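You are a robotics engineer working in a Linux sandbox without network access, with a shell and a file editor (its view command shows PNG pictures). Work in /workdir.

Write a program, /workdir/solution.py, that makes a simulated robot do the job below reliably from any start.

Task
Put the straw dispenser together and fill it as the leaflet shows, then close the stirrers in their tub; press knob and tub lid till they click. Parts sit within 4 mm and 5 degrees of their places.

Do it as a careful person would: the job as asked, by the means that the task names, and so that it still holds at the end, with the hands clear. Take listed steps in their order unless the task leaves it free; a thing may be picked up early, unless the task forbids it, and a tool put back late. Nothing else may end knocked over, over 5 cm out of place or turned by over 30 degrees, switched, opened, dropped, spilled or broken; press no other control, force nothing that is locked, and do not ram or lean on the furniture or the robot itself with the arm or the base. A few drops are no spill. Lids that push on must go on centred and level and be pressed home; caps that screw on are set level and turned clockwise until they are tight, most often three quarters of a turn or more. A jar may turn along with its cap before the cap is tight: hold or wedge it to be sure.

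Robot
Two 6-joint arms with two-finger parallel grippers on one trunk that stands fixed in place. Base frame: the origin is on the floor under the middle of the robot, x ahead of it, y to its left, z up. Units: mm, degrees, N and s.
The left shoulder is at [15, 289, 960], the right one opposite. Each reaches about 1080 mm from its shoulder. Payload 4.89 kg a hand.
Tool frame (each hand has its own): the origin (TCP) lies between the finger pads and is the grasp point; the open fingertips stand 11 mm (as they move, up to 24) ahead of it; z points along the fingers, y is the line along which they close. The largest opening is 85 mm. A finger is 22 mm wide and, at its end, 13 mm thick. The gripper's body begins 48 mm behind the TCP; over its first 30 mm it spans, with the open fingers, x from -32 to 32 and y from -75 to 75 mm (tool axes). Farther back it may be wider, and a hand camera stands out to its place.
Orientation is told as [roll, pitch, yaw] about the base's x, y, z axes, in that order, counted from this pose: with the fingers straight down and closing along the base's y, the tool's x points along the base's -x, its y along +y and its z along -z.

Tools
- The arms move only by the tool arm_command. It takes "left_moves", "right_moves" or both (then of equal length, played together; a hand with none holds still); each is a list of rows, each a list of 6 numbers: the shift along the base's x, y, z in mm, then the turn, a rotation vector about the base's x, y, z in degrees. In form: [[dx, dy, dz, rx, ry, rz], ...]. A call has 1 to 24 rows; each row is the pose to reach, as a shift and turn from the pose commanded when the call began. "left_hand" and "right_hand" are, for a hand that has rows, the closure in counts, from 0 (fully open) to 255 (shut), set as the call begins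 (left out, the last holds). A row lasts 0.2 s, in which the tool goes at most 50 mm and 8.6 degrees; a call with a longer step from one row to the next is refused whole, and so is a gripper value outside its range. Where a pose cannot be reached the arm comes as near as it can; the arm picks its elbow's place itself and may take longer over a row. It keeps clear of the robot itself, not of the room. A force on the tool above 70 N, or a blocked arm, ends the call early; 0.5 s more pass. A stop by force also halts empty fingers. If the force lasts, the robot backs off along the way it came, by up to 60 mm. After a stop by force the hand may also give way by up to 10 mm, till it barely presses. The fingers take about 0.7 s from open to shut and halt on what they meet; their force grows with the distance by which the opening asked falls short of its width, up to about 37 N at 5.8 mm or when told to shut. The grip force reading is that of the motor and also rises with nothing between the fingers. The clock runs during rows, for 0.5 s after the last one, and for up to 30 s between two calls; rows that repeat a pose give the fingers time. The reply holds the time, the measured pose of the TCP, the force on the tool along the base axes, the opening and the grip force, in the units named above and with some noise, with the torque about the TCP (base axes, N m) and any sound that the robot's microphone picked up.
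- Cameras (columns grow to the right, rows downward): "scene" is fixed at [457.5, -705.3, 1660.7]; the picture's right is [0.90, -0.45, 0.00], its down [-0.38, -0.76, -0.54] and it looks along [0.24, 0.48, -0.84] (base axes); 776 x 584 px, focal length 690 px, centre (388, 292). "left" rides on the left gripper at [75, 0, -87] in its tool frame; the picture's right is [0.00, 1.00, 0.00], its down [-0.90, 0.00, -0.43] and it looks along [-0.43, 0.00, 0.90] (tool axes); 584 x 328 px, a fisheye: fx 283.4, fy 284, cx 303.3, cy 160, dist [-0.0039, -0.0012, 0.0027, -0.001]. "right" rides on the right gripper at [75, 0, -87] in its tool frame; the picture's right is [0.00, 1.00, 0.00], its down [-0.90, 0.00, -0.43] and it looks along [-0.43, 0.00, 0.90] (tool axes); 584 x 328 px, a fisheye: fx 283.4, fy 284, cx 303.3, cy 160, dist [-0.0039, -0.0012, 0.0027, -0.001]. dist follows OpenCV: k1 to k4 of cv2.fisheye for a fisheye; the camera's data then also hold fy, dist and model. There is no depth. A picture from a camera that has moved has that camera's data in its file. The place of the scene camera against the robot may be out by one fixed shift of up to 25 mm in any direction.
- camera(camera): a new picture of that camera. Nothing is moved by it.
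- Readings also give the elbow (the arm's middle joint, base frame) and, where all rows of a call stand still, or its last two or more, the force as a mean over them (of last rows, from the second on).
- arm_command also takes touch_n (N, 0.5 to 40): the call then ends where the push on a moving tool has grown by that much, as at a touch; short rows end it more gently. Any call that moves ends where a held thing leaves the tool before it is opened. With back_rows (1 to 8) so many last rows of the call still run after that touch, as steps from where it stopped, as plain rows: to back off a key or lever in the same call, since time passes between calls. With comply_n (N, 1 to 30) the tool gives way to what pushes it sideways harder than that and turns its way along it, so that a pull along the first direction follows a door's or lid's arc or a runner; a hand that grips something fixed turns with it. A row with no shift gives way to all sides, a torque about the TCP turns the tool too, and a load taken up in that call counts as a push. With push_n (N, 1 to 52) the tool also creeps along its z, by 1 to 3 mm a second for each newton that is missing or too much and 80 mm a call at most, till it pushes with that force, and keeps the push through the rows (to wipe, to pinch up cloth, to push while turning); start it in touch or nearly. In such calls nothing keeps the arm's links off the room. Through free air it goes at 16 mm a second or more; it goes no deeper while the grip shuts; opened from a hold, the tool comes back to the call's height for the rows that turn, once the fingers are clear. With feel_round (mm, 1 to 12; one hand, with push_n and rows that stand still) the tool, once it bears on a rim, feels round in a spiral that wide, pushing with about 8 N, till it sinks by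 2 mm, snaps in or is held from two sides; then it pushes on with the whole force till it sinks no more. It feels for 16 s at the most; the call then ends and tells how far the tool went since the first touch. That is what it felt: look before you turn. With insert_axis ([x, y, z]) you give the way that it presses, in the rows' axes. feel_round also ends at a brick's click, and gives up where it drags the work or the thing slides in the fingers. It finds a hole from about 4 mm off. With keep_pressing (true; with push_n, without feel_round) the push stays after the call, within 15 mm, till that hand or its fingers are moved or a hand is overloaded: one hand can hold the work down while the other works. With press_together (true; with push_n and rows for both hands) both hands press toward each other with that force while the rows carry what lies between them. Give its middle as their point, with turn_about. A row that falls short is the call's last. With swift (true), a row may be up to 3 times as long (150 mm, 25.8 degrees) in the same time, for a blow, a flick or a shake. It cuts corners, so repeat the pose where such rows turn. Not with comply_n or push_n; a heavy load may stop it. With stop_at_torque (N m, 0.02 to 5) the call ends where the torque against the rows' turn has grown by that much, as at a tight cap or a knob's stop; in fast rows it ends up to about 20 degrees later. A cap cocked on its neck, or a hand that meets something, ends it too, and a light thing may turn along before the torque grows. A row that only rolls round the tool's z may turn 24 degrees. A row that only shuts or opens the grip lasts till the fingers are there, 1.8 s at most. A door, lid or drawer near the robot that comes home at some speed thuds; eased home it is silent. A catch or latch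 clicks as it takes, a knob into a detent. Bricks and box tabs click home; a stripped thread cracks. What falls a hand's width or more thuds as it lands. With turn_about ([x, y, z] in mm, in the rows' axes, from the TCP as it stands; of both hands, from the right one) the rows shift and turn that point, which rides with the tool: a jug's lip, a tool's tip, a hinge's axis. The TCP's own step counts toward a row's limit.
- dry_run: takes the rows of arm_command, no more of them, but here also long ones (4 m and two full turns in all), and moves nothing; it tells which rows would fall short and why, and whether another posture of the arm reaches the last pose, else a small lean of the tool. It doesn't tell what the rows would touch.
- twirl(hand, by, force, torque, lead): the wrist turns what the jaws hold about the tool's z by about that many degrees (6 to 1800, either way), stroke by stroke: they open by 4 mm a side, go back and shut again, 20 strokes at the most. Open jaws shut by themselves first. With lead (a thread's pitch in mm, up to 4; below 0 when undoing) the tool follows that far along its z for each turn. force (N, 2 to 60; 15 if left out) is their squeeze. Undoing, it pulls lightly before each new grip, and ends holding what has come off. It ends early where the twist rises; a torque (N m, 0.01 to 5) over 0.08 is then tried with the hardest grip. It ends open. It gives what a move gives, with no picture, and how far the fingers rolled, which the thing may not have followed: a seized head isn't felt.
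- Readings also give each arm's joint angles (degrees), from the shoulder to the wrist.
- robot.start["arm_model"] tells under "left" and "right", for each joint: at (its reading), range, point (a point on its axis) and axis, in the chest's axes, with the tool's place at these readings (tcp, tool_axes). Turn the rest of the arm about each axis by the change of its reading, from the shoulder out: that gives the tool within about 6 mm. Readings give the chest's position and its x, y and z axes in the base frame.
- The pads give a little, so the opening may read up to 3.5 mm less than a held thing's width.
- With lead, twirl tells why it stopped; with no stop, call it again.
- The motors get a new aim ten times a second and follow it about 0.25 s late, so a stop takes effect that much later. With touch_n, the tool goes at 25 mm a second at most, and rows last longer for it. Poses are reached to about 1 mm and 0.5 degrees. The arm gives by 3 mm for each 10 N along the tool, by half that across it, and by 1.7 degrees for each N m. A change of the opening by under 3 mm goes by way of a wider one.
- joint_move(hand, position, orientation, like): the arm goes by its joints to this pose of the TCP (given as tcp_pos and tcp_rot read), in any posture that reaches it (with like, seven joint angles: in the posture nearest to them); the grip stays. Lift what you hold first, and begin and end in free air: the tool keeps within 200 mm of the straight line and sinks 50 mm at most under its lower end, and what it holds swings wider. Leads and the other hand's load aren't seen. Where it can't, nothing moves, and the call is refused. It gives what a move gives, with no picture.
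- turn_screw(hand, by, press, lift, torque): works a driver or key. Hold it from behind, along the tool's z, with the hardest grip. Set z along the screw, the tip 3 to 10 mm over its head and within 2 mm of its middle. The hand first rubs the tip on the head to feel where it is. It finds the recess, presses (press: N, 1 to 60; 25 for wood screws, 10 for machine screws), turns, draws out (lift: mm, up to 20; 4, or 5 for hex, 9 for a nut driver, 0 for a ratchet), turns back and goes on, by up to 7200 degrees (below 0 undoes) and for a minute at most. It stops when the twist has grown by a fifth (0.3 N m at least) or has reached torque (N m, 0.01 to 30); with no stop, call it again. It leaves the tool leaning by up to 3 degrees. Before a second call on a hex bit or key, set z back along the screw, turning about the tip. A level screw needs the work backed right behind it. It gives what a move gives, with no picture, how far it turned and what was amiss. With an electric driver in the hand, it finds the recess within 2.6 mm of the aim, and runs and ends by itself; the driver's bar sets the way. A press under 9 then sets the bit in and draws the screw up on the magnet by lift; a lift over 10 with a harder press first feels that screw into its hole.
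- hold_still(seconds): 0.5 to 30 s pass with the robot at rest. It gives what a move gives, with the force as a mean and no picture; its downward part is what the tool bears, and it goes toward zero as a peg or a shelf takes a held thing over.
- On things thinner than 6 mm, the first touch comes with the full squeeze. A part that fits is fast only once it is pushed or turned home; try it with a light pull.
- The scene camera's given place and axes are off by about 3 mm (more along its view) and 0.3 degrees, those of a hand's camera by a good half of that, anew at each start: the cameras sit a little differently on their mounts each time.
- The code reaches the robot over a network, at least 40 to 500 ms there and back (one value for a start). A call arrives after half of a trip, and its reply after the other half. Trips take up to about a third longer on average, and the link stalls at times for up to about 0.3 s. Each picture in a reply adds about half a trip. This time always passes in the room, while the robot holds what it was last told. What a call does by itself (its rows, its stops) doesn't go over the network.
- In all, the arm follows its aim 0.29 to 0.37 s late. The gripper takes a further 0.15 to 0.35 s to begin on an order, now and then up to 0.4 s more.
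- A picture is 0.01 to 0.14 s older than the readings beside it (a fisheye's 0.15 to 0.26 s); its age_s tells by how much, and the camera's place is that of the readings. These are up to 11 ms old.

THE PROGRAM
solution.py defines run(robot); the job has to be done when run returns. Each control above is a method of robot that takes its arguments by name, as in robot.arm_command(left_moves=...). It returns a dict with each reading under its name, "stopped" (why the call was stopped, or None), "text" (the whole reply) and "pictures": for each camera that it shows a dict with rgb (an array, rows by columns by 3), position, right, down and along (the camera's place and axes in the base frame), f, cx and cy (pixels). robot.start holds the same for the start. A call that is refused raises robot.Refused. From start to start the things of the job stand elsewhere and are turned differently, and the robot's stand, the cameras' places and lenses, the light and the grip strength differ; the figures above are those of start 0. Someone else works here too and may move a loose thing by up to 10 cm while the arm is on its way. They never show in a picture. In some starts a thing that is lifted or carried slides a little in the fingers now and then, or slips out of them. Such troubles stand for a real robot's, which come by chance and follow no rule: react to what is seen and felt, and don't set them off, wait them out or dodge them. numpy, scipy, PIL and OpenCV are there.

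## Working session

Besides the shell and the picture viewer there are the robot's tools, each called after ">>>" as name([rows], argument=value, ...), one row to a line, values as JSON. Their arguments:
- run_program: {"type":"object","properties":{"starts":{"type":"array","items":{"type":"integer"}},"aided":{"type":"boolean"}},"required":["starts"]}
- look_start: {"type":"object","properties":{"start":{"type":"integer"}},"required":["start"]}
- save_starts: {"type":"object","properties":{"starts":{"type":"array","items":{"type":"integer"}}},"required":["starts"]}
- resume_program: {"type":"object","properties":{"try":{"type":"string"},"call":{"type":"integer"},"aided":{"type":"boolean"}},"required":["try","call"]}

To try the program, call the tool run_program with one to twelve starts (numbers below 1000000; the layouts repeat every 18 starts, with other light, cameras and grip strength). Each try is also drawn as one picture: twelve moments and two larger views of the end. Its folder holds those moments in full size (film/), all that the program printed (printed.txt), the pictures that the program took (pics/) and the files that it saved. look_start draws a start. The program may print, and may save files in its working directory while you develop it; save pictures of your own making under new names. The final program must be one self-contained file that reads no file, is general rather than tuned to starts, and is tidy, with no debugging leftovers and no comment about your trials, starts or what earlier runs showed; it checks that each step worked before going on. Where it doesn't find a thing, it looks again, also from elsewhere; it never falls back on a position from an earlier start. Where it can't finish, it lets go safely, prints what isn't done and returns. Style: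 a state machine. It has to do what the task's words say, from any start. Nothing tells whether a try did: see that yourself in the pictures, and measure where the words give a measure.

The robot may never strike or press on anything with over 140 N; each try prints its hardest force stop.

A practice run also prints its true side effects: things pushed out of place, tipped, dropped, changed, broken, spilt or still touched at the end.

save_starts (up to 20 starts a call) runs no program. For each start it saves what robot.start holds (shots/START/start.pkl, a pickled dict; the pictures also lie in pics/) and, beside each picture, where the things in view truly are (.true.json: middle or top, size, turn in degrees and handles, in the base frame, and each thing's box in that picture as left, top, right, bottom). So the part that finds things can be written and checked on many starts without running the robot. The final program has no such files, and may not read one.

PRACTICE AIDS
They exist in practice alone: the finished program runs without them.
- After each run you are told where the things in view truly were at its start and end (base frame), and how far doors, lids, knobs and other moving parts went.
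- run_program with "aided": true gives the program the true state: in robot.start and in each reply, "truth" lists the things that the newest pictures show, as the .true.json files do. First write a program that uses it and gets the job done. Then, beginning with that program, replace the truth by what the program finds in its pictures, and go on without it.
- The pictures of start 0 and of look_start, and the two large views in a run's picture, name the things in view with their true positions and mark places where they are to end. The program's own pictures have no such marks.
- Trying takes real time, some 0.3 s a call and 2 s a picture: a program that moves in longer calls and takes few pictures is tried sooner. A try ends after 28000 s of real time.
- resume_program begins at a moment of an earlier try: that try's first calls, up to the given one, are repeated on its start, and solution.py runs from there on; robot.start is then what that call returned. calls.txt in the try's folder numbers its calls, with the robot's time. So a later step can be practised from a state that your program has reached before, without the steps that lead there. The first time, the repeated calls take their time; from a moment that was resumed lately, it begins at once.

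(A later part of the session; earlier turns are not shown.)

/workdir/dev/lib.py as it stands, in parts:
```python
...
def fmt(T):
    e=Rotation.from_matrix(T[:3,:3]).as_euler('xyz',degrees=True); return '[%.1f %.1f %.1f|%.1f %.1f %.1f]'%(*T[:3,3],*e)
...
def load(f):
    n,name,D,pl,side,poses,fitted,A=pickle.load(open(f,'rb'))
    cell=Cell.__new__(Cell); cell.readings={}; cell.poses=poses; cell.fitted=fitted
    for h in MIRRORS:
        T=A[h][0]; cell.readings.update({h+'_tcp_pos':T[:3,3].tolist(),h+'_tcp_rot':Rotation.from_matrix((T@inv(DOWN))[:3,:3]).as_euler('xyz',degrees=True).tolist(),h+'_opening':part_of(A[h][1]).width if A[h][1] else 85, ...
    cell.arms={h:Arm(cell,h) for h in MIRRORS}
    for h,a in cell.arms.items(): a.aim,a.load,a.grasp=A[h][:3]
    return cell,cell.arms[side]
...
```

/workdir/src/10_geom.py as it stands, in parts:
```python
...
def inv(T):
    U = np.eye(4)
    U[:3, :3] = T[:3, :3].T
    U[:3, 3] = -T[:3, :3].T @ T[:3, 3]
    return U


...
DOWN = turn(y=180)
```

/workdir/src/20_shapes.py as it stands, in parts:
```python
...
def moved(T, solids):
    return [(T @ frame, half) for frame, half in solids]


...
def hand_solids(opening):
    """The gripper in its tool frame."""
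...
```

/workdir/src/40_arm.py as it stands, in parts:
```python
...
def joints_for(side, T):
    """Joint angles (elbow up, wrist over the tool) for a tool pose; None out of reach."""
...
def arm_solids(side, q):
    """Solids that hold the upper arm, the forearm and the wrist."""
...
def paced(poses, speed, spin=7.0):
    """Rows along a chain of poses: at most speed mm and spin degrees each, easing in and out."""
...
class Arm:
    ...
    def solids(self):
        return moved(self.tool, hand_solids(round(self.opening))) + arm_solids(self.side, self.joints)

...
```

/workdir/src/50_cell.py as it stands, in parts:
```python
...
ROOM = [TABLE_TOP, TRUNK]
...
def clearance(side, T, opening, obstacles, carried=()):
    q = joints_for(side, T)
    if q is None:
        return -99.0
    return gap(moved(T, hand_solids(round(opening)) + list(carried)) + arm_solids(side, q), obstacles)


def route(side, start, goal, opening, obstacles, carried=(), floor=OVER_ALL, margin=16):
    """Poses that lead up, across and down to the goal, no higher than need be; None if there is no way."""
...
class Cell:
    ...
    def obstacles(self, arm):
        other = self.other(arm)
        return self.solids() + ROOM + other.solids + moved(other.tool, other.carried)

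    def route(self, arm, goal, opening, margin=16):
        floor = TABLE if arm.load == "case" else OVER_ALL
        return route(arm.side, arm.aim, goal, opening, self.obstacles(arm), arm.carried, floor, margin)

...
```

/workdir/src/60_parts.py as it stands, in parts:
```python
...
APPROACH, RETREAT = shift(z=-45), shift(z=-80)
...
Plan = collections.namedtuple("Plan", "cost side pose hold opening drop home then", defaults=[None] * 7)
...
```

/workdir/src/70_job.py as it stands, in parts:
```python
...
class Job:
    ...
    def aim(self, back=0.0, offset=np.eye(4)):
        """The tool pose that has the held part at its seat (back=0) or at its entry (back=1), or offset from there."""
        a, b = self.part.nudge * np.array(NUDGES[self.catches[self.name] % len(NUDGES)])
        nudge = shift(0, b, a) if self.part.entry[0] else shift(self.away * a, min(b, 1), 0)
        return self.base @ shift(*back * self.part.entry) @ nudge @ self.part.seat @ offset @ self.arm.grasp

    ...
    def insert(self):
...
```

```bash
cd /workdir; cat src/10_geom.py; tail -40 runs/031_start46/trace.txt | cut -c1-400; ls runs/031_start46 runs/031_start46/film
```

```text
import collections
import copy
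import functools
import itertools
import re

import cv2
import numpy as np
from scipy import fft, optimize
from scipy.spatial.transform import Rotation

TABLE = 740.0
BOARD = 748.0
X, Y, Z = np.eye(3)


class Trouble(Exception):
    """A step did not go as it should; the state machine decides what follows."""


# ---------------------------------------------------------------- poses (4 x 4, mm and degrees)

def shift(x=0.0, y=0.0, z=0.0):
    T = np.eye(4)
    T[:3, 3] = x, y, z
    return T


def turn(x=0.0, y=0.0, z=0.0):
    T = np.eye(4)
    T[:3, :3] = cv2.Rodrigues(np.radians([float(x), float(y), float(z)]))[0]
    return T


def twist(six):
    return shift(*six[:3]) @ turn(*six[3:])


def inv(T):
    U = np.eye(4)
    U[:3, :3] = T[:3, :3].T
    U[:3, 3] = -T[:3, :3].T @ T[:3, 3]
    return U


def place(T, points):
    return points @ T[:3, :3].T + T[:3, 3]


def norm(v):
    return np.linalg.norm(v, axis=-1)


def unit(v):
    v = np.asarray(v, float)
    return v / (norm(v)[..., None] + 1e-12)


def step_between(A, B):
    """Shift and rotation vector, in base axes, that take pose A to pose B."""
    rotation = Rotation.from_matrix(B[:3, :3] @ A[:3, :3].T).as_rotvec(degrees=True)
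    return np.r_[B[:3, 3] - A[:3, 3], rotation]


def stepped(T, step):
    U = turn(*step[3:]) @ T
    U[:3, 3] = T[:3, 3] + step[:3]
    return U


def apart(A, B):
    step = step_between(A, B)
    return norm(step[:3]), norm(step[3:])


def heading(T):
    return np.degrees(np.arctan2(T[1, 0], T[0, 0]))


def lean(T):
    return np.degrees(np.arccos(np.clip(T[2, 2], -1, 1)))


def raised(T, height):
    return shift(z=height) @ T


DOWN = turn(y=180)
  171 pic right 
  172 t416 r10 [286.3 27.6 339.4|-0.1 -20.1 90.5] F[-0.5  0.2 -0.2] M[-2 -4 -5] o84.8 g0.0 stops so far: 1, the hardest at 82 N
  173 pic right 
  174 t419 r7 [284.7 -32.4 339.8|0.2 -0.1 90.5] F[0.4 0.5 0.4] M[1 3 1] o84.8 g0.0 stops so far: 1, the hardest at 82 N
  175 pic right 
  176 t422 r9 [284.9 -252.6 340.7|-0.0 -0.1 89.9] F[ 0.2  0.3 -0.4] M[ 2 -2 -1] o84.8 g0.0 stops so far: 1, the hardest at 82 N
  177 pic right 
  178 t425 r7 [420.8 -258.1 320.4|0.1 0.0 89.9] F[0.8 0.9 1.1] M[-1 -3 -3] o84.8 g0.0 stops so far: 1, the hardest at 82 N
  179 t430 l17 [-136.3 -260.3 332.2|-0.0 -2.0 86.3] F[ 0.  -0.3  0. ] M[ 1 -2 -1] o85.4 g0.1 stops so far: 1, the hardest at 82 N
  180 pic left 
  181 t433 l9 [-133.9 -58.0 334.9|0.3 -1.5 87.2] F[-0.3 -0.2  0.2] M[-3 -1 -3] o85.4 g0.0 stops so far: 1, the hardest at 82 N
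  182 pic left 
  183 t437 l10 [-381.3 22.6 336.9|0.6 -20.9 88.1] F[ 0.5 -0.4 -0.7] M[-2 -2  1] o85.4 g0.1 stops so far: 1, the hardest at 82 N
  184 pic left 
  185 t440 l7 [-379.6 -36.9 337.2|0.2 -0.6 88.6] F[-0.3 -0.8  1. ] M[ 0 -2 -1] o85.4 g0.1 stops so far: 1, the hardest at 82 N
  186 pic left 
  187 t443 l9 [-377.6 -255.9 337.6|0.3 -0.6 89.2] F[ 0.6 -0.9  0.2] M[0 0 0] o85.4 g0.0 stops so far: 1, the hardest at 82 N
  188 pic left 
  189 t447 l11 [-331.8 19.2 239.9|-0.0 -0.5 89.7] F[ 0.5 -0.3  0.1] M[-1 -3  5] o85.4 g0.2 stops so far: 1, the hardest at 82 N
  190 pic left 
  191 t450 l7 [-370.3 118.5 238.6|-0.0 -0.3 89.7] F[0.3 0.2 0.6] M[ 0  2 -3] o85.4 g0.0 stops so far: 1, the hardest at 82 N
  192 pic left 
  193 t453 l7 [-430.5 38.2 239.0|-0.0 -0.4 89.8] F[-0.6 -0.2 -0. ] M[-1  0  2] o85.4 g0.2 stops so far: 1, the hardest at 82 N
  194 pic left 
    find board 2 [780.1 -337.3 740.0|0.0 0.0 1.3]0.87 [775.9 308.0 740.0|0.0 -0.0 179.6]0.71
    find case [738.4 -60.0 740.0|0.0 0.0 -90.2]0.80
    find leaflet [973.5 -30.4 740.0|-0.0 0.0 -1.0]0.95 [1119.7 -1.9 740.0|-0.0 -0.0 -2.8]0.60
    find straw [697.0 -339.8 765.8|-0.0 -0.6 91.5]0.99 [790.3 -337.7 765.5|-0.0 -0.8 91.6]0.99 [759.1 -338.3 765.7|-0.0 -0.6 91.5]0.99 [728.0 -339.1 765.9|-0.0 -0.9 91.6]0.99
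    find cover [945.7 334.0 744.8|2.6 1.0 81.7]0.95
    find tub [586.0 478.3 750.3|1.5 85.7 2.1]0.51 [553.4 362.8 748.4|0.4 -0.5 -0.0]0.45
    find tub [881.5 489.2 760.6|0.2 82.1 94.0]0.54 [785.8 491.2 756.0|0.4 83.3 88.7]0.52
    find bundle [680.4 308.4 747.2|-0.0 0.6 -0.0]0.94 [742.0 461.7 746.8|0.2 0.4 0.0]0.28
    find lid [603.4 383.0 744.7|-0.5 -10.2 0.0]0.99 [584.8 317.6 741.2|8.5 15.7 1.2]0.57
    find window [851.9 334.5 747.2|0.2 -0.3 82.6]0.35 [1060.6 494.7 749.8|0.0 -0.0 90.1]0.42
    find window [703.2 -349.7 764.7|92.5 -1.9 92.0]0.71 [802.7 423.8 765.8|106.3 0.9 178.8]0.48
== arrange window n194 t453 cpu275
== choose window n194 t453 cpu323
!! TROUBLE no hand can take it to its seat
== give_up window n194 t453 cpu323
  195 t487 l12 [-539.6 -260.2 319.7|0.1 0.0 89.8] F[-0.1 -1.4 -0.2] M[-2  1  3] o85.4 g0.1 stops so far: 1, the hardest at 82 N
runs/031_start46:
calls.txt
film
film.png
pics
printed.txt
shots.pkl
solution.py
state_150.pkl
state_166.pkl
state_194.pkl
trace.txt

runs/031_start46/film:
00_0s.png
01_19s.png
02_72s.png
03_93s.png
04_119s.png
05_152s.png
06_187s.png
07_237s.png
08_280s.png
09_330s.png
10_416s.png
11_487s.png
```

```bash
cd /workdir; sed -n 1,175p src/70_job.py
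```

```text
# ---------------------------------------------------------------- the job, as a state machine

LOOKOUTS = {"right": [(520, -130, 0), (720, -130, 0), (800, -380, 20), (740, -380, 0), (520, -380, 0)],
            "left": [(520, 30, 0), (720, 30, 0), (800, 280, 20), (740, 280, 0), (520, 280, 0)]}
BENCH = (430, 1020, -680, 560)
STRAWS = [name for name in ORDER if name.startswith("straw")]
KITS = [[STRAWS, ["roller"], ["knob"], ["trough"]], [["cover"], ["tub"], ["bundle"], ["lid"], ["window"]]]
CASE_PLAY = (1, 1, 0, 0, 0, 0.3)
CAMERA_PLAY = (1, 1, 1, 0.1, 0.1, 0.1)
CASE_WEIGHT = 13.0
GIVE = 0.35                 # of the arm, in mm for each N
LID_TOP, LID_PRESS = 12 * Z, 35
NUDGES = [(0, 0), (1, 0), (0, 1), (0, -1), (-1, 0)]
PATIENCE = 16               # troubles with one part before giving up
SURVEYS = 6                 # and looks over the whole table for it


def around(T, reach, further=0):
    return T[0, 3] - reach, T[0, 3] + reach + further, T[1, 3] - reach, T[1, 3] + reach


class Astray(Trouble):
    """A thing is not where it was thought to be."""


class Caught(Trouble):
    """A part did not go home; the next attempt aims a little differently."""


class Misheld(Trouble):
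    """A part cannot be set in as it now sits in the fingers."""


class Job:
    """Each state does one step, checks it and returns the next state. Trouble leads to recover."""

    def __init__(self, robot):
        self.cell = Cell(robot)
        self.todo = list(ORDER)
        self.arm = self.cell.arms["right"]
        self.plan = Plan(np.inf)
        self.homes = {}             # where things stood at the first look
        self.station = None         # where the case is being moved to
        self.views = []             # close pictures of the part in turn
        self.watched = False        # whether the other hand stands by with its camera
        self.way_out = []           # poses that lead the hand back into free air
        self.surveyed = False       # whether the table is believed to be as last seen
        self.retake = False         # whether the load is to be set down and taken anew
        self.calibrated = set()
        self.troubles = collections.Counter()
        self.catches = collections.Counter()
        self.surveys = collections.Counter()
        self.away = 1               # along the case, away from the end of a long part that caught last

    def run(self):
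        state = self.survey
        while state:
            try:
                state = state()
            except Trouble as trouble:
                print(f"{self.name}, {state.__name__}: {trouble}")
                self.surveyed &= not isinstance(trouble, Astray)
                self.troubles[self.name] += 1
                self.catches[self.name] += isinstance(trouble, Caught)
                self.retake = isinstance(trouble, Misheld) or self.troubles[self.name] % 5 == 0
                state = self.recover if self.troubles[self.name] < PATIENCE else self.give_up

    @property
    def name(self):
        return self.todo[0] if self.todo else "end"

    @property
    def part(self):
        return RESCUES[self.name] if self.plan.then else part_of(self.name)

    @property
    def shape(self):
        return self.cell.shape(self.name)

    @property
    def base(self):
        """The frame in which the seat of the part in turn is given."""
        return self.station if self.name == "case" else self.cell.poses["case"]

    @property
    def latched(self):
        return bool(self.todo) and self.part.clicks and self.cell.clicked

    def aim(self, back=0.0, offset=np.eye(4)):
        """The tool pose that has the held part at its seat (back=0) or at its entry (back=1), or offset from there."""
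        a, b = self.part.nudge * np.array(NUDGES[self.catches[self.name] % len(NUDGES)])
        nudge = shift(0, b, a) if self.part.entry[0] else shift(self.away * a, min(b, 1), 0)
        return self.base @ shift(*back * self.part.entry) @ nudge @ self.part.seat @ offset @ self.arm.grasp

    def holding(self):
        return self.part.fills(self.arm.opening)

    # ------------------------------------------------------------ finding

    def note(self, names, views, region, before, yaws=None):
        """Find things that look alike: in their region, or else anywhere on the bench and perhaps toppled.
        What is not in turn and shows nowhere clearly is taken to be where it was a moment ago."""
        cell, names, best = self.cell, [name for name in names if name not in self.cell.fitted], []
        hints = [before[name] for name in names if name in before]
        for where in (region, BENCH) if names else ():
            shape = cell.shape(names[0])
            fits = find(shape, views, where, cell.blockers(*names), len(names) + 3, yaws, hints, where is BENCH)[:len(names)]
            if len(fits) == len(names) and (not best or fits[-1].share > best[-1].share + 0.05):
                best = fits
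            if best and best[-1].share > (0.7 if shape.radius < 150 else 0.45):
                break
        can_wait = len(hints) == len(names) and self.name not in names
        if best and best[-1].share > (0.55 if can_wait else 0.4):
            cell.poses.update(zip(names, sorted((fit.pose for fit in best), key=lambda T: T[0, 3])))
        elif not can_wait:
            raise Astray(f"the {names[0].split()[0]} is not to be seen")

    def survey(self):
        """Look over the whole table, from other places each time, and closer where a part was last seen."""
        cell, views, aside = self.cell, [], 35 * self.surveys[self.name] % 90
        self.surveys[self.name] += 1
        if self.surveys[self.name] > SURVEYS:
            return self.give_up
        for side, lookouts in LOOKOUTS.items():
            arm = cell.arms[side]
            cell.park(cell.other(arm))
            for x, y, tilt in lookouts:
                cell.travel(arm, shift(x - aside, y + aside, 1080) @ turn(y=-tilt) @ DOWN, 85)
                views.append(arm.look())
        if self.name in cell.poses:
            spot = np.r_[cell.poses[self.name][:2, 3], TABLE]
            views += [cell.view(self.arm, spot + offset, 0, 240) for offset in ((-50, -40, 0), (50, 0, 0), (-30, 60, 0))]
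        before, cell.poses = cell.poses, {}
        try:
            self.note(BOARDS, views, BENCH, before)
            for name, T in zip(BOARDS, sorted((cell.poses[name] for name in BOARDS), key=lambda T: T[1, 3])):
                cell.poses[name] = T if T[0, 0] > 0 else T @ turn(z=180)
            middle = (cell.poses[BOARDS[0]] + cell.poses[BOARDS[1]]) / 2
            self.note(["case"], views, around(middle, 230), before)
            self.note(["leaflet"], views, around(shift(x=290) @ middle, 170), before, range(-10, 11))
            for board, kit in zip(BOARDS, KITS):
                for names in kit:
                    self.note(names, views, around(cell.poses[board], 230, 60), before)
        finally:
            cell.poses = before | cell.poses
        self.homes, self.surveyed = self.homes or dict(cell.poses), True
        return self.arrange

    def confirm(self, name, views, fit, hiders=()):
        """Take over a fit at a thing's known place, unless it is poor or a place near by agrees better with the views."""
        cell, shape = self.cell, self.cell.shape(name)
        for other in find(shape, views, around(fit.pose, 125), cell.blockers(name) + list(hiders), 2)[:1]:
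            if other.share > max(fit.share + 0.1, 0.5) and gap_between(other.pose, fit.pose, shape) > 6:
                cell.poses[name] = other.pose
                raise Astray(f"the {name} has moved")
        if fit.share < 0.4:
            raise Astray(f"the {name} is not where it was")
        cell.poses[name] = fit.pose

    def gauge(self, arm):
        """Measure the case from close by, and with it how this hand's camera sits on its mount."""
        cell, shape, case = self.cell, self.cell.shape("case"), self.cell.poses["case"]
        views = [cell.view(arm, place(case, np.array([x, 0, 70.0])), heading(case) + yaw, 130)
                 for x, yaw in ((-90, 90), (40, 90), (-30, 0))]
        self.confirm("case", views, refine(shape, case, views, shape.play, cell.blockers("case"), ROUGH))
        cell.poses["case"] = refine(shape, cell.poses["case"], views, shape.play, cell.blockers("case"), PATIENT,
                                    calibrate=arm.side not in self.calibrated).pose
        self.calibrated.add(arm.side)

    def case_views(self, view, hiders=()):
        """Measure the case in the hand's own view and in the other hand's, and make both agree about it."""
        cell, shape = self.cell, self.cell.shape("case")
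        views = [view] + ([cell.other(self.arm).look()] if self.watched else [])
```

```bash
cd /workdir; head -40 runs/031_start46/trace.txt | cut -c1-420; sed -n '160,170p' runs/031_start46/calls.txt | cut -c1-600; grep -n "hand_solids" -A28 src/20_shapes.py | head -70
```

```text
== choose window n150 t354 cpu1
    plan left 73 [40.0 -14.8 41.5|90.0 0.0 -0.0] None  THEN [637.1 18.0 1044.8|-96.6 2.8 115.5][-25.0 0.0 83.9|0.0 -0.0 0.0]
== locate window n150 t354 cpu3
  152 pic left  T-lying [-0.1  0.1 41.1] yaw -0 tilt 103
  154 pic left  T-lying [-0.1  0.1 41.1] yaw -0 tilt 103
    refine_either_way@locate window x2 d[-0.1 -0.8 -0.9|-1.2 0.1 0.1] share 0.88 merit 233
    find window [698.5 312.2 748.5|-0.1 0.1 88.1]0.40 [833.9 315.9 749.7|0.0 -0.1 82.7]0.39
    plan left 67 [40.0 -14.8 41.5|90.0 0.0 -0.0] None  THEN [637.1 18.0 1044.8|-96.6 2.8 115.5][-25.0 0.0 83.9|0.0 -0.0 0.0]
== pick window n154 t361 cpu9
  155 t371 l16 [-410.4 2.5 78.7|-12.4 0.3 178.3] F[-0.3 -0.   0.2] M[1 1 4] o85.2 g0.1
  156 pic left  T-lying [-0.1  0.1 42. ] yaw -0 tilt 103
    refine@pick window x1 d[-0.5 -0.8 0.4|-0.4 0.1 -0.0] share 0.94 merit 98
    refine@pick window x3 d[-0.0 -0.2 0.1|-0.1 -0.0 -0.0] share 0.88 merit 314
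  157 t374 l3 [-410.4 2.5 78.7|-12.4 0.3 178.3] F[ 0.5  0.4 -0.2] M[2 2 0] o85.2 g0.0
  158 t375 l4 [-410.6 -1.2 58.6|-21.4 0.1 178.3] F[-0.9 -0.2  0.5] M[-4  1  4] o85.2 g0.0
  159 t379 l17T [-410.5 3.4 36.7|-21.3 0.0 178.3] F[ 0.1 -0.9  1.2] M[-5  3 -2] o85.2 g0.6 stopped in row 14 (left hand): the force on the tool changed by as much as was asked; the 
  160 t381 l6T [-410.0 10.5 36.6|-21.4 0.0 178.2] F[ 0.  -0.  -0.6] M[-6  4  1] o85.2 g0.3
  161 t384 l9T [-410.3 14.5 29.1|-9.7 -0.2 178.2] F[-1.1  0.1  0.1] M[ 0  2 -1] o85.2 g0.1
  162 t386 l8T [-409.8 15.7 27.0|-9.6 -0.1 178.2] F[0.4 0.2 0.6] M[-1 -4 -4] o85.2 g0.7 stopped in row 6 (left hand): the force on the tool changed by as much as was asked; the c
  163 t388 l3 [-410.0 15.7 28.3|-9.5 -0.2 178.2] F[-0.7 -1.   2. ] M[-5 19  0] o83.3 g39.3
  164 t390 l7 [-368.8 56.5 61.2|-99.6 -0.2 178.2] F[ 0.5 -0.1 -0.5] M[2 2 0] o83.3 g40.0
== hand_over window n164 t390 cpu9
  165 t395 l18 [-77.9 -102.1 304.4|-96.6 2.6 -154.6] F[ 0.1 -0.3 -1.2] M[4 3 0] o83.3 g39.5
  166 t400 r22 [37.9 -162.1 294.0|-91.6 -3.0 -160.4] F[-0.3 -0.2  0.4] M[-1 -1 -6] o26.3 g0.0 heard: thud stops so far: 1, the hardest at 82 N stopped in row 20 (left hand): the force on the tool passed its limit at 82 N (the reading
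!! TROUBLE the right arm was stopped: stopped in row 20 (left hand): the force on the tool passed its limit at 82 N (the readings are from after the stop); the commanded pose is now the measured one
== recover window n166 t400 cpu9
== survey window n166 t400 cpu9
  167 t404 l14 [-557.0 -268.7 309.2|0.4 -3.2 -175.1] F[ 0.1 -0.7  0.4] M[ 2  2 -1] o71.3 g0.1 heard: thud stops so far: 1, the hardest at 82 N
  168 t409 r22 [36.4 -253.2 340.1|-0.0 0.1 90.3] F[-0.1  0.1 -0.1] M[-5 -1  0] o84.8 g0.0 stops so far: 1, the hardest at 82 N
  169 pic right 
  170 t412 r9 [34.9 -53.0 340.1|-0.0 0.0 90.3] F[-0.5 -0.3 -0.3] M[-2 -2  2] o84.8 g0.0 stops so far: 1, the hardest at 82 N
  171 pic right 
  172 t416 r10 [286.3 27.6 339.4|-0.1 -20.1 90.5] F[-0.5  0.2 -0.2] M[-2 -4 -5] o84.8 g0.0 stops so far: 1, the hardest at 82 N
  173 pic right 
  174 t419 r7 [284.7 -32.4 339.8|0.2 -0.1 90.5] F[0.4 0.5 0.4] M[1 3 1] o84.8 g0.0 stops so far: 1, the hardest at 82 N
  175 pic right 
  176 t422 r9 [284.9 -252.6 340.7|-0.0 -0.1 89.9] F[ 0.2  0.3 -0.4] M[ 2 -2 -1] o84.8 g0.0 stops so far: 1, the hardest at 82 N
  177 pic right 
  178 t425 r7 [420.8 -258.1 320.4|0.1 0.0 89.9] F[0.8 0.9 1.1] M[-1 -3 -3] o84.8 g0.0 stops so far: 1, the hardest at 82 N
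  179 t430 l17 [-136.3 -260.3 332.2|-0.0 -2.0 86.3] F[ 0.  -0.3  0. ] M[ 1 -2 -1] o85.4 g0.1 stops so far: 1, the hardest at 82 N
160 381.2 s arm_command
161 383.9 s arm_command
162 386.0 s arm_command
163 387.9 s arm_command
164 390.3 s arm_command
165 394.9 s arm_command
166 399.8 s arm_command
167 403.6 s arm_command
168 409.1 s arm_command
169 409.5 s camera
170 412.5 s arm_command
352:def hand_solids(opening):
353-    """The gripper in its tool frame."""
354-    pad, tip = opening / 2, fingertip(opening)
355-    link = np.degrees(np.arcsin((pad - 5.5) / 57.2))
356-    finger = [((-11, pad, tip - 38), (11, pad + 6.5, tip)), ((-11, pad + 6, tip - 40), (11, pad + 13, tip - 6)),
357-              ((-13, pad + 2, tip - 57), (13, pad + 31, tip - 41)), ((-13, 59, -93), (13, 76, -35)),
358-              ((-19, -7, -6), (19, 7, 58), shift(0, 13, -81) @ turn(x=-link))]
359-    solids = [box(*b) for b in finger]
360-    body = [((-16, -22, -100), (16, 22, -49)), ((-20, -60, -100), (20, 60, -75)), ((-55, -18, -122), (-30, 18, -83)),
361-            ((-14, -17, -27), (14, 17, -1), shift(75, 0, -87) @ turn(y=-25.5))]
362-    return solids + moved(turn(z=180), solids) + [box(*b) for b in body + round_solids(38, -145, -99)]
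```

```bash
cd /workdir; cat dev/trace.py; cat dev/lib.py | head -80
```

```text
# ---- development tracing (not part of the final program)
import pickle, os, sys, time, traceback, warnings
warnings.filterwarnings("ignore","Gimbal")
np.set_printoptions(precision=1, suppress=True, linewidth=200)
LOG=open('trace.txt','w',buffering=1)
def log(*a): print(*a,file=LOG)
def fmt(T):
    e=Rotation.from_matrix(T[:3,:3]).as_euler('xyz',degrees=True); return '[%.1f %.1f %.1f|%.1f %.1f %.1f]'%(*T[:3,3],*e)
KNOWN=('tcp_pos','tcp_rot','ft_force','wrist_torque','opening:','finger_force','joint angles','elbow','chest','joints allow','mean','truth')
TRUE={'case':'case','trough':'trough','roller':'grooved','knob':'knob','window':'window','straw':'jumbo','cover':'cover','tub':'stirrer tub','bundle':'bundle','lid':'tub lid'}
class Spy:
    def __init__(s,robot): s.robot=robot; s.start=robot.start; s.n=0; s.Refused=robot.Refused; s.job=None; s.shots={}; s.last={}
    def __getattr__(s,name):
        def f(**k):
            s.n+=1; r=getattr(s.robot,name)(**k); j=s.job; cell=j.cell
            if name=='camera':
                a=cell.arms[k['camera']]; p=dict(r['pictures'][k['camera']]); png=cv2.imencode('.png',p.pop('rgb'))[1]
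                s.shots[s.n]=dict(pic=p,png=png,side=a.side,tool=a.tool,opening=a.opening,truth=r.get('truth'),mount=a.lens.mount.copy(),white=a.lens.white,poses=dict(cell.poses),fitted=dict(cell.fitted),grasp=a.grasp,load=a.load,name=j.name,state=s.state)
                o=''; a=j.arm
                for t in r.get('truth') or []:
                    c=np.array(t['centre'])
                    if TRUE.get(j.name.split()[0],'#') in t['name'] and 'board' not in t['name']:
                        if a.load and norm(c-a.tool[:3,3])<120: o+=f" T-inhand {place(inv(a.held),c)} yaw {t['yaw']-heading(a.held):.0f} tilt {t['tilt']}"
                        elif s.state=='check' and 'case' in cell.poses and norm(c-cell.poses['case'][:3,3])<260: o+=f" T-case {place(inv(cell.poses['case']),c)} yaw {t['yaw']-heading(cell.poses['case']):.0f} tilt {t['tilt']}"
                        elif j.name in cell.poses and norm(c-cell.poses[j.name][:3,3])<150 and 'jumbo' not in t['name']: o+=f" T-lying {place(inv(cell.poses[j.name]),c)} yaw {t['yaw']-heading(cell.poses[j.name]):.0f} tilt {t['tilt']}"
                    if 'jumbo' not in t['name']:
                        if t['name'] in s.last and norm(c-s.last[t['name']])>6 and TRUE.get(j.name.split()[0],'#') not in t['name']: o+=f" MOVED {t['name']} {c-s.last[t['name']]}"
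                        s.last[t['name']]=c
                log(f"  {s.n} pic {k['camera']}",o)
            else:
                h='left' if 'left_moves' in k else 'right' if 'right_moves' in k else k.get('hand',j.arm.side)
                ex=[l[:90] for l in r['text'].split('\n') if l and not any(w in l for w in KNOWN) and not l.startswith('t:')]
                old=cell.readings; cell.readings=r; a=cell.arms[h]; C=cell.poses.get('case',np.eye(4))
                if ex or 'touch_n' in k or s.state not in('survey','locate','choose'):
                    log(f"  {s.n} t{r['t']:.0f} {h[0]}{len(k.get(h+'_moves',[]))}{'T' if 'touch_n' in k else ''}",fmt(inv(C)@a.held) if a.load else fmt(inv(C)@a.tool@DOWN),f"F{C[:3,:3].T@np.array(r[h+'_ft_force'])} M{(C[:3,:3].T@np.array(r[h+'_wrist_torque'])*100).round().astype(int)} o{r[h+'_opening']} g{r[h+'_finger_force']}",*ex)
                cell.readings=old
            return r
        return f
_SH={id(v.outline):k for k,v in SHAPES.items()}
def _traced(fn):
    def g(shape,guess,views,*a,**k):
        f=fn(shape,guess,views,*a,**k); who=sys._getframe(1).f_code.co_name
        if who not in('track','find','refine_either_way','g','<listcomp>') and not (who=='case_views' and len(views)==1 and 'pivot' in k and max(np.abs(step_between(guess,f.pose)[:3]))<1.5): log(f'    {fn.__name__}@{who} {_SH.get(id(shape.outline))} x{len(views)} d{fmt(inv(guess)@f.pose)} share {f.share:.2f} merit {f.merit:.0f}')
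        return f
    return g
refine=_traced(refine); refine_either_way=_traced(refine_either_way)
_track=track
def track(shape,guess,*a,**k):
    f=_track(shape,guess,*a,**k)
    if sys._getframe(1).f_code.co_name!='align': log('    tracked',fmt(inv(guess)@f.pose),round(f.share,2))
    return f
_find=find
def find(shape,views,*a,**k):
    F=_find(shape,views,*a,**k)
    if sys._getframe(1).f_code.co_name!='confirm' or shape.outline is not case_outline: log(f'    find {_SH.get(id(shape.outline))}',*[f'{fmt(f.pose)}{f.share:.2f}' for f in F[:4 if shape.outline is straw_outline else 2]])
    return F
def _state(name):
    fn=getattr(Job,name)
    def g(self):
        spy=self.cell.robot; outer='run' in(sys._getframe(1).f_code.co_name,sys._getframe(2).f_code.co_name if sys._getframe(1).f_code.co_name=='_stop' else 0)
        if outer:
            spy.state=name; log(f'== {name} {self.name} n{spy.n} t{self.cell.readings["t"]:.0f} cpu{time.process_time():.0f}')
            if name in('choose','recover','carry'):
                self.cell.robot=None; pickle.dump((spy.n,name,{k:v for k,v in vars(self).items() if k not in('cell','arm','views','plan')},tuple(self.plan._replace(then=self.plan.then and tuple(self.plan.then))),self.arm.side,self.cell.poses,self.cell.fitted,{s:(a.aim,a.load,a.grasp,vars(a.lens),a.open_view and {k:v for k,v in vars(a.open_view).items() if k not in('image','lens','free')}|{'free':cv2.imencode('.png',a.open_view.free.astype(np.uint8))[1]}) for s,a in self.cell.arms.items()}),open(f'state_{spy.n}.pkl','wb')); self.cell.robot=spy
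        g0=self.arm.grasp
        try: r=fn(self)
        except Trouble as t: log('!! TROUBLE',t); raise
        if name=='align': log('    slid',fmt(inv(self.arm.grasp)@g0),'watched',self.watched,'obs',fmt(inv(self.cell.poses['case'])@self.cell.other(self.arm).tool@DOWN))
        if name=='choose' and self.plan.side: log('    plan',self.plan.side,round(self.plan.cost),fmt(self.plan.hold@DOWN),self.plan.drop,'HOME' if self.plan.home is not None else '',self.plan.then and 'THEN '+fmt(self.plan.then.pose)+fmt(self.plan.then.hold@DOWN) or '')
        return r
    g.__name__=name; setattr(Job,name,g)
for _n in 'survey arrange choose locate pick carry align insert release check recover finish give_up'.split()+[n for n in('press','thread','put_back','hand_over','tick_off') if hasattr(Job,n)]: _state(_n)
def run(robot):
    spy=Spy(robot); job=Job(spy); spy.job=job; spy.state=''
    try:
        if robot.start['t']>0:
            n,name,D,pl,side,job.cell.poses,job.cell.fitted,A=pickle.load(open(open('/workdir/dev/resume.txt').read().strip(),'rb'))
            spy.n=n; vars(job).update(D); job.plan=Plan(*pl); job.plan=job.plan._replace(then=job.plan.then and Plan(*job.plan.then)); job.arm=job.cell.arms[side]
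            for s,a in job.cell.arms.items(): a.aim,a.load,a.grasp,L,W=A[s]; vars(a.lens).update(L); a.open_view=View.__new__(View); vars(a.open_view).update(W,lens=a.lens,free=cv2.imdecode(W['free'],0).astype(np.float32))
            for b in BOARDS: job.cell.poses[b]=job.cell.poses[b]@turn(z=180*(job.cell.poses[b][0,0]<0))
            if not job.homes:
                import glob; d=os.path.dirname(open('/workdir/dev/resume.txt').read().strip()); job.homes=pickle.load(open(min(glob.glob(d+'/state_*'),key=lambda f:int(f.split('_')[-1][:-4])),'rb'))[5]
            first=[getattr(job,name)]; survey=job.survey
            def start():
                del job.survey; return first[0]
            job.survey=start
        job.run()
    except Exception: log(traceback.format_exc()); raise
    finally: pickle.dump(spy.shots,open('shots.pkl','wb'))
import glob,pickle,json,sys,os
exec(''.join(open(f).read() for f in sorted(glob.glob('/workdir/src/*.py'))))
np.set_printoptions(precision=2,suppress=True,linewidth=170)
CAM=shift(75,0,-87); CAM[:3,:3]=np.array([[0,1,0],[-0.903,0,-0.4297],[-0.4297,0,0.903]]).T
def oldview(f,lens,opening=85):
    P=pickle.load(open(f+'.pkl','rb'))['pic']; G=shift(*P['position']); G[:3,:3]=np.c_[P['right'],P['down'],P['along']]
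    return View(P,lens,G@inv(CAM),opening)
def draw(view,items,scale=1.5,blockers=()):
    im=np.clip(view.image[...,::-1]*0.8,0,1)**0.7*255; im=im*(0.75+0.25*view.free[...,None]); im[...,0]+=20*(1-view.free)
    im=cv2.resize(np.clip(im,0,255).astype(np.uint8),None,fx=scale,fy=scale,interpolation=cv2.INTER_CUBIC)
    for sh,T in items:
        rows=view.edges(sh,T,blockers)
        if not len(rows): continue
        uv,n,d,s=match_edges(view,rows,1.5)
        for p,dd,ss in zip(uv,d,s): cv2.circle(im,(int(p[0]*scale*8-4),int(p[1]*scale*8-4)),7,(0,255,0) if ss>0 and abs(dd)<0.9 else (0,0,255),-1,cv2.LINE_AA,3)
    return np.ascontiguousarray(im[::-1,::-1])
def grid(ims,cols,out='/workdir/v/a.png'):
    H=max(i.shape[0] for i in ims); W=max(i.shape[1] for i in ims); M=np.zeros((H*(-(-len(ims)//cols)),W*cols,3),np.uint8)
    for k,i in enumerate(ims): M[k//cols*H:k//cols*H+i.shape[0],k%cols*W:k%cols*W+i.shape[1]]=i
    cv2.imwrite(out,M)
def fmt(T):
    e=Rotation.from_matrix(T[:3,:3]).as_euler('xyz',degrees=True); return '[%.1f %.1f %.1f|%.1f %.1f %.1f]'%(*T[:3,3],*e)
def snapview(f,lens=None):
    D=pickle.load(open(f+'.pkl','rb'))
    if lens is None: lens=Lens(); lens.mount=D['mount']; lens.white=D['white']
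    return View(D['pic'],lens,D['tool'],round(D['opening'])),D
def ortho(v,C,o,u,w,ur,vr,s=9,gain=1.3,step=5):
    U,W=np.meshgrid(np.arange(ur[0],ur[1],1/s),np.arange(vr[1],vr[0],-1/s))
    P=place(C,np.array(o,float)+U[...,None]*u+W[...,None]*w)
    im=cv2.remap(v.image,(v.project(P)-.5).astype(np.float32),None,cv2.INTER_CUBIC)[...,::-1]
    im=np.ascontiguousarray((np.clip(im*gain,0,1)**.6*255).astype(np.uint8))
    for b in range(vr[0],vr[1],step):
        y=int((vr[1]-b)*s); cv2.line(im,(0,y),(8,y),(0,0,255)); cv2.putText(im,str(b),(10,y+4),0,.4,(0,0,255))
        for a in range(ur[0],ur[1],step): cv2.circle(im,(int((a-ur[0])*s),y),1,(0,0,255),-1)
    for b in range(ur[0],ur[1],step):
        y=int((b-ur[0])*s); cv2.line(im,(y,0),(y,8),(0,0,255)); cv2.putText(im,str(b),(y-8,20),0,.4,(0,0,255))
    cv2.putText(im,str(place(inv(C),v.frame[:3,3]).round())+str(o),(60,50),0,.5,(255,0,0))
    return im
from PIL import Image
_S={}
def shots(run):
    if run not in _S: _S[run]=pickle.load(open(f'/workdir/runs/{run}/shots.pkl','rb'))
    return _S[run]
def shot(run,n,lens=None):
    S=shots(run); D=S[n]; pic=dict(D['pic'])
    if 'png' in D: pic['rgb']=cv2.imdecode(D['png'],1)
    else:
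        F=[f for f in sorted(glob.glob(f'/workdir/runs/{run}/pics/*.png')) if '/000_' not in f]
        pic['rgb']=np.array(Image.open(F[sorted(S).index(n)]).convert('RGB'))
    if lens is None: lens=Lens(); lens.mount=D['mount']; lens.white=D['white']
    return View(pic,lens,D['tool'],round(D['opening'])),D
def load(f):
    n,name,D,pl,side,poses,fitted,A=pickle.load(open(f,'rb'))
    cell=Cell.__new__(Cell); cell.readings={}; cell.poses=poses; cell.fitted=fitted
    for h in MIRRORS:
        T=A[h][0]; cell.readings.update({h+'_tcp_pos':T[:3,3].tolist(),h+'_tcp_rot':Rotation.from_matrix((T@inv(DOWN))[:3,:3]).as_euler('xyz',degrees=True).tolist(),h+'_opening':part_of(A[h][1]).width if A[h][1] else 85,h+'_joint angles':np.insert(joints_for(h,T),2,0).tolist()})
    cell.arms={h:Arm(cell,h) for h in MIRRORS}
    for h,a in cell.arms.items(): a.aim,a.load,a.grasp=A[h][:3]
    return cell,cell.arms[side]
def zoom(v,sh,T,s=4,pad=12,bl=(),dots=True):
    uv=v.project(place(T,sh.corners)); lo=np.clip(uv.min(0)-pad,0,None).astype(int); hi=np.minimum(uv.max(0)+pad,[584,328]).astype(int)
    im=draw(v,[(sh,T)] if dots else [],s,bl)[::-1,::-1]
    return im[lo[1]*s:hi[1]*s,lo[0]*s:hi[0]*s][::-1,::-1]
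TRUE={'case':'case','trough':'trough','roller':'grooved','knob':'knob','window':'window','straw':'jumbo','cover':'cover','tub':'stirrer tub','bundle':'bundle','lid':'tub lid'}
CENTRE={'roller':(6,0,0),'trough':(0,0,8.5),'window':(0,0,41.5),'cover':(0,0,23),'tub':(0,0,59),'bundle':(0,0,57),'lid':(0,0,6),'knob':(0,0,0),'straw':(0,0,0)}
def truth_near(Ds,name,T):
    k=name.split()[0]; c=place(T,np.array(CENTRE[k],float)); L=[t for D in Ds for t in D['truth'] or [] if TRUE[k] in t['name'] and 'board' not in t['name']]
    return (min((np.array(t['centre']) for t in L),key=lambda p:norm(p-c))-c) if L else np.full(3,np.nan)
def hand(D): return moved(D['tool'],hand_solids(round(D['opening'])))+arm_solids(D['side'],joints_for(D['side'],D['tool']) if joints_for(D['side'],D['tool']) is not None else np.zeros(6))
def fakecell(D):
    cell=Cell.__new__(Cell); cell.poses=dict(D['poses']); cell.fitted=dict(D['fitted']); return cell
def pairs(run,state):
    S=shots(run); ns=[n for n,d in S.items() if d['state']==state]; k=0
    while k<len(ns)-1:
        a,b=ns[k:k+2]
        if b-a<=4 and S[a]['side']!=S[b]['side']:
            (v,D),(w,E)=shot(run,a),shot(run,b); v.others=hand(E) if b-a==1 else []; w.others=hand(D); cell=fakecell(D); sh=cell.shape('case')
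            bl=cell.blockers('case')+(moved(D['tool']@inv(D['grasp']),shape_of(D['name']).solids) if D['load'] else [])
            case=cell.poses['case']=refine(sh,cell.poses['case'],[v,w],CASE_PLAY,bl,ROUGH).pose
            yield a,cell,[u.displaced(case@inv(refine(sh,case,[u],CAMERA_PLAY,bl,pivot=inv(case)@u.frame).pose)) for u in (v,w)],D,E; k+=2
```

```bash
cd /workdir; cat > dev/q.py <<'E'
exec(open('/workdir/dev/lib.py').read())
n,name,D,pl,side,poses,fitted,A=pickle.load(open('runs/031_start46/state_166.pkl','rb'))
cell,arm=load('runs/031_start46/state_150.pkl')
cell.snags=[]
cell.poses=dict(poses); cell.fitted=fitted
p=Plan(*pl); then=Plan(*p.then)
print(fmt(then.pose), side, A['left'][1], fmt(A['left'][0]@DOWN), fmt(A['right'][0]@DOWN))
g,t=cell.arms['left'],cell.arms['right']
print('taker start',fmt(t.aim@DOWN))
T=then.pose@A['left'][2]
cell.readings.update({'left_tcp_pos':T[:3,3].tolist(),'left_tcp_rot':Rotation.from_matrix((T@inv(DOWN))[:3,:3]).as_euler('xyz',degrees=True).tolist(),'left_opening':83,'left_joint angles':np.insert(joints_for('left',T),2,0).tolist()})
g.aim,g.load,g.grasp=T,'window',A['left'][2]
cell.poses.pop('window',None)
print('giver',fmt(T@DOWN),joints_for('left',T))
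goal=then.pose@then.hold@APPROACH
print('goal',fmt(goal@DOWN),joints_for('right',goal))
path=cell.route(t,goal,85)
for U in path[-4:]: print(' path',fmt(inv(then.pose)@U@DOWN))
rows=paced([t.aim]+path,48,8.2)
for k,U in enumerate(rows):
    print(k+1,fmt(U@DOWN),fmt(inv(then.pose)@U@DOWN),'hand %.0f window %.0f arm %.0f'%tuple(clearance('right',U,26,o) for o in (moved(T,hand_solids(83)),moved(T,g.carried),arm_solids('left',g.joints))))
E
python3 dev/q.py; grep -v "^ *$" runs/031_start46/printed.txt | head; cat runs/031_start46/calls.txt | head -3
```

```text
[637.1 18.0 1044.8|-96.6 2.8 115.5] left window [581.8 36.0 1045.9|-6.6 2.8 115.5] [576.3 -97.7 1034.0|-91.6 -3.0 109.5]
taker start [479.8 -480.3 1060.0|0.0 -0.0 0.2]
giver [581.8 36.0 1045.9|-6.6 2.8 115.5] [ 25.72  17.72  85.51 109.52  93.41 141.2 ]
goal [532.6 -60.4 1031.2|-96.6 2.8 115.5] [ 23.08  39.4  129.22 265.22  87.26 -92.47]
 path [-78.0 12.6 91.0|8.9 5.6 -6.1]
 path [-50.9 6.4 108.3|4.6 2.5 -3.1]
 path [-25.0 -0.0 128.9|-0.0 0.0 0.0]
 path [-25.0 0.0 128.9|-0.0 0.0 -0.0]
1 [491.4 -478.5 1056.5|-0.8 -1.5 2.2] [-385.4 -32.8 343.9|-103.6 65.9 166.1] hand 30 window 30 arm 30
2 [514.4 -474.6 1049.5|-2.4 -4.5 6.3] [-391.4 -23.0 322.4|-99.6 70.5 172.0] hand 30 window 30 arm 30
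3 [547.2 -465.1 1040.3|-5.5 -8.6 12.7] [-396.5 -9.7 290.1|-87.5 76.9 -173.1] hand 30 window 30 arm 30
4 [577.7 -451.9 1032.3|-9.0 -12.4 19.4] [-397.4 2.0 258.0|-57.0 81.4 -139.7] hand 30 window 30 arm 30
5 [605.5 -435.3 1025.7|-13.2 -15.7 26.4] [-394.0 12.2 226.7|-9.5 80.9 -89.2] hand 30 window 30 arm 30
6 [630.2 -415.5 1020.2|-17.9 -18.5 33.7] [-386.6 20.8 196.6|15.9 75.8 -60.7] hand 30 window 30 arm 30
7 [651.4 -392.8 1015.9|-23.2 -20.7 41.3] [-375.0 27.8 168.3|25.7 69.4 -47.6] hand 30 window 30 arm 30
8 [668.9 -367.6 1012.8|-28.9 -22.2 49.1] [-359.6 33.3 142.2|29.7 62.7 -40.1] hand 30 window 30 arm 30
9 [682.1 -340.2 1010.7|-34.9 -23.1 57.0] [-340.6 37.2 118.7|31.1 55.8 -35.0] hand 30 window 30 arm 30
10 [690.7 -311.0 1009.7|-41.3 -23.2 64.8] [-317.9 39.4 98.5|31.1 49.0 -30.9] hand 30 window 30 arm 30
11 [694.2 -280.5 1009.7|-47.7 -22.6 72.6] [-291.9 40.0 82.2|30.1 42.3 -27.4] hand 30 window 30 arm 30
12 [692.7 -249.3 1010.5|-54.2 -21.2 80.0] [-263.2 39.2 69.9|28.4 35.7 -24.2] hand 30 window 30 arm 30
13 [686.1 -217.9 1012.1|-60.6 -19.2 87.0] [-232.1 37.0 62.1|26.1 29.4 -21.1] hand 30 window 30 arm 30
14 [674.1 -186.8 1014.4|-66.9 -16.5 93.4] [-199.1 33.5 59.0|23.3 23.3 -18.0] hand 30 window 30 arm 30
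15 [656.9 -156.8 1017.2|-72.9 -13.3 99.3] [-164.7 28.7 61.1|19.8 17.6 -14.7] hand 30 window 30 arm 30
16 [633.6 -128.5 1020.4|-78.9 -9.7 104.4] [-129.3 22.8 69.3|15.8 12.3 -11.3] hand 30 window 0 arm 30
17 [604.9 -102.6 1024.0|-84.8 -5.8 108.9] [-93.9 15.9 83.3|11.1 7.5 -7.8] hand 30 window -8 arm 30
18 [571.2 -79.7 1027.6|-90.7 -1.6 112.6] [-58.9 8.2 103.2|5.8 3.4 -4.0] hand 30 window -2 arm 30
19 [545.7 -66.6 1030.0|-94.6 1.3 114.6] [-36.2 2.8 120.0|2.0 1.1 -1.4] hand 30 window 14 arm 30
20 [532.6 -60.4 1031.2|-96.6 2.8 115.5] [-25.0 0.0 128.9|-0.0 0.0 0.0] hand 30 window 22 arm 30
window, hand_over: the right arm was stopped: stopped in row 20 (left hand): the force on the tool passed its limit at 82 N (the readings are from after the stop); the commanded pose is now the measured one
window, choose: no hand can take it to its seat
Not done: window, straw 1, straw 2, straw 3, straw 4, cover, tub, bundle, lid
1 2.9 s arm_command
2 5.6 s arm_command
3 5.8 s camera
```

```bash
cd /workdir; cat >> dev/q.py <<'E'
print(clearance('right',goal,85,cell.obstacles(t)),clearance('right',t.aim,85,cell.obstacles(t)))
for nm,o in [('room',ROOM),('things',cell.solids()),('other',g.solids),('carried',moved(g.tool,g.carried))]: print(nm,clearance('right',goal,85,o),clearance('right',rows[16],85,o),clearance('right',rows[16],26,o))
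E
python3 dev/q.py | tail -5; grep -n "^def gap" -A32 src/20_shapes.py
```

```text
30.0 30.0
room 30.0 30.0 30.0
things 30.0 30.0 30.0
other 30.0 30.0 30.0
carried 30.0 20.052372562035718 -8.31870322892584
240:def gap(these, those, enough=30.0):
241-    """A lower bound on the distance between two sets of solids, by separating axes."""
242-    (A, a), (B, b) = ([np.array(column) for column in zip(*solids)] for solids in (these, those))
243-    offset = B[None, :, :3, 3] - A[:, None, :3, 3]
244-    A, B = A[:, :3, :3].transpose(0, 2, 1), B[:, :3, :3].transpose(0, 2, 1)
245-    extent = (np.abs(A) * a[..., None]).sum(1)[:, None] + (np.abs(B) * b[..., None]).sum(1)
246-    i, j = np.nonzero((np.abs(offset) - extent).max(-1) < enough)
247-    axes = np.concatenate([A[i], B[j], unit(np.cross(A[i, :, None], B[j, None]).reshape(-1, 9, 3))], 1)
248-    spans = np.concatenate([A[i] * a[i, :, None], B[j] * b[j, :, None]], 1)
249-    distance = np.abs(axes @ offset[i, j, :, None])[..., 0] - np.abs(axes @ spans.transpose(0, 2, 1)).sum(-1)
250-    return distance.max(1).min(initial=enough)
251-
252-
253-# How a thing may lie once it has toppled: pairs of attitude and level, its play then, its outline if that differs,
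254-# and the turns that then leave it as good as it was.
255-Fallen = collections.namedtuple("Fallen", "postures play outline turns", defaults=[None, [np.eye(4)]])
256-
257-
258-class Shape:
259-    """levels: heights at which its origin may rest. play: how far a first sighting may be off in each freedom.
260-    period: the turn about z after which it is the same (0: round). two_ended: it looks much the same turned about.
261-    telltale: a piece of its outline that only one of its ends has. slim: it looks much the same shifted along itself.
262-    sole: half sizes of a flat underside, whose height and slant follow from the planks that it lies on."""
263-
264-    def __init__(self, outline, solids, levels, play, period=360, two_ended=False, telltale=None, slim=False,
265-                 hides_itself=False, fallen=None, sole=None):
266-        self.outline, self.solids = outline, [box(*solid) for solid in solids]
267-        self.levels, self.play, self.fallen = levels, np.array(play, float), fallen
268-        self.period, self.two_ended, self.telltale, self.slim = period, two_ended, telltale, slim
269-        self.lookalikes = [turn(z=180)] * two_ended + [shift(x) for x in (-15, -7, 0, 7, 15)] * slim
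270-        self.sole, self.planks = sole, []
271-        self.hiders = self.solids if hides_itself else []
272-        self.corners = wire(self.solids, 500)
--
303:def gap_between(A, B, shape):
304-    """How far apart two poses of a shape are at its rim, leaving out turns that do not show."""
305-    period = 180 if shape.two_ended else shape.period or 1e-6
306-    turned = abs((heading(A) - heading(B) + period / 2) % period - period / 2)
307-    return norm((A - B)[:2, 3]) + np.radians(turned) * shape.radius
308-
309-
310-LYING = turn(y=90)
311-FLAT = (4, 4, 0, 0, 0, 2)
312-PLANK = (-160, -135, 0), (160, 135, 8)
313-SHAPES = {
314-    "case": Shape(case_outline, case_solids(), [TABLE], FLAT, hides_itself=True),
315-    "trough": Shape(trough_outline, [((-104, -29, 0), (104, 29, 2)), ((-104, -29, 0), (104, -26, 17)),
316-                                     ((-104, 26, 0), (104, 29, 17)), ((-104, -29, 0), (-101, 29, 17)),
317-                                     ((101, -29, 0), (104, 29, 17))], [TABLE + 5], (4, 4, 0.4, 0.2, 0.2, 3), 180,
318-                    slim=True, sole=(101, 26.5)),
319-    "roller": Shape(roller_outline, round_solids(15, -108, 108, LYING) + [((-122, -3, -3), (134, 3, 3))],
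320-                    [BOARD + 19, BOARD + 11], (4, 4, 2, 0, 1, 3), two_ended=True, telltale=long_axle_outline),
321-    "knob": Shape(knob_outline, round_solids(15, -12, 12, LYING), [BOARD + 16.5, TABLE + 15], (4, 4, 1, 0, 1, 10),
322-                  two_ended=True, fallen=Fallen([(turn(y=-90), TABLE + 16)], (3, 4, 4, 0, 1, 1),
323-                                                turns=[turn(x=angle) for angle in range(0, 360, 30)])),
324-    "window": Shape(window_outline, [((-111, -1.5, 0), (111, 1.5, 83)), ((-100, -3, 72), (100, 3, 83))],
325-                    [BOARD + 1], (4, 4, 1.5, 0.3, 0.3, 3), 180, slim=True,
326-                    fallen=Fallen([(turn(x=90), BOARD), (turn(x=103), BOARD + 21), (turn(x=75), BOARD + 1)],
327-                                  (4, 4, 4, 4, 3, 2), pane_outline)),
328-    "straw": Shape(straw_outline, round_solids(5, -98.5, 98.5, LYING), [BOARD + 19, BOARD + 1], (4, 4, 3, 0, 1, 3), 180,
329-                   slim=True),
330-    "cover": Shape(cover_outline, [((-121.5, -46, 0), (121.5, 46, 13)), ((-121.5, -36, 0), (121.5, 36, 19)),
331-                                   ((-121.5, -22, 0), (121.5, 22, 24.5))] + round_solids(12, 35, 46),
332-                   [TABLE + 6], (4, 4, 3, 4, 4, 4), 180,
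333-                   fallen=Fallen([(turn(x=137), TABLE + 45), (turn(x=180), TABLE + 50)], (4, 4, 4, 5, 3, 3), hollow_outline)),
334-    "tub": Shape(tub_outline, round_solids(23, 0, 60) + tube_solids(25, 60, 118), [BOARD], (4, 4, 2, 0.5, 0.5, 0), 0,
335-                 fallen=Fallen([(turn(y=87.5), TABLE + 25)], (3, 4, 4, 4, 2, 0))),
```

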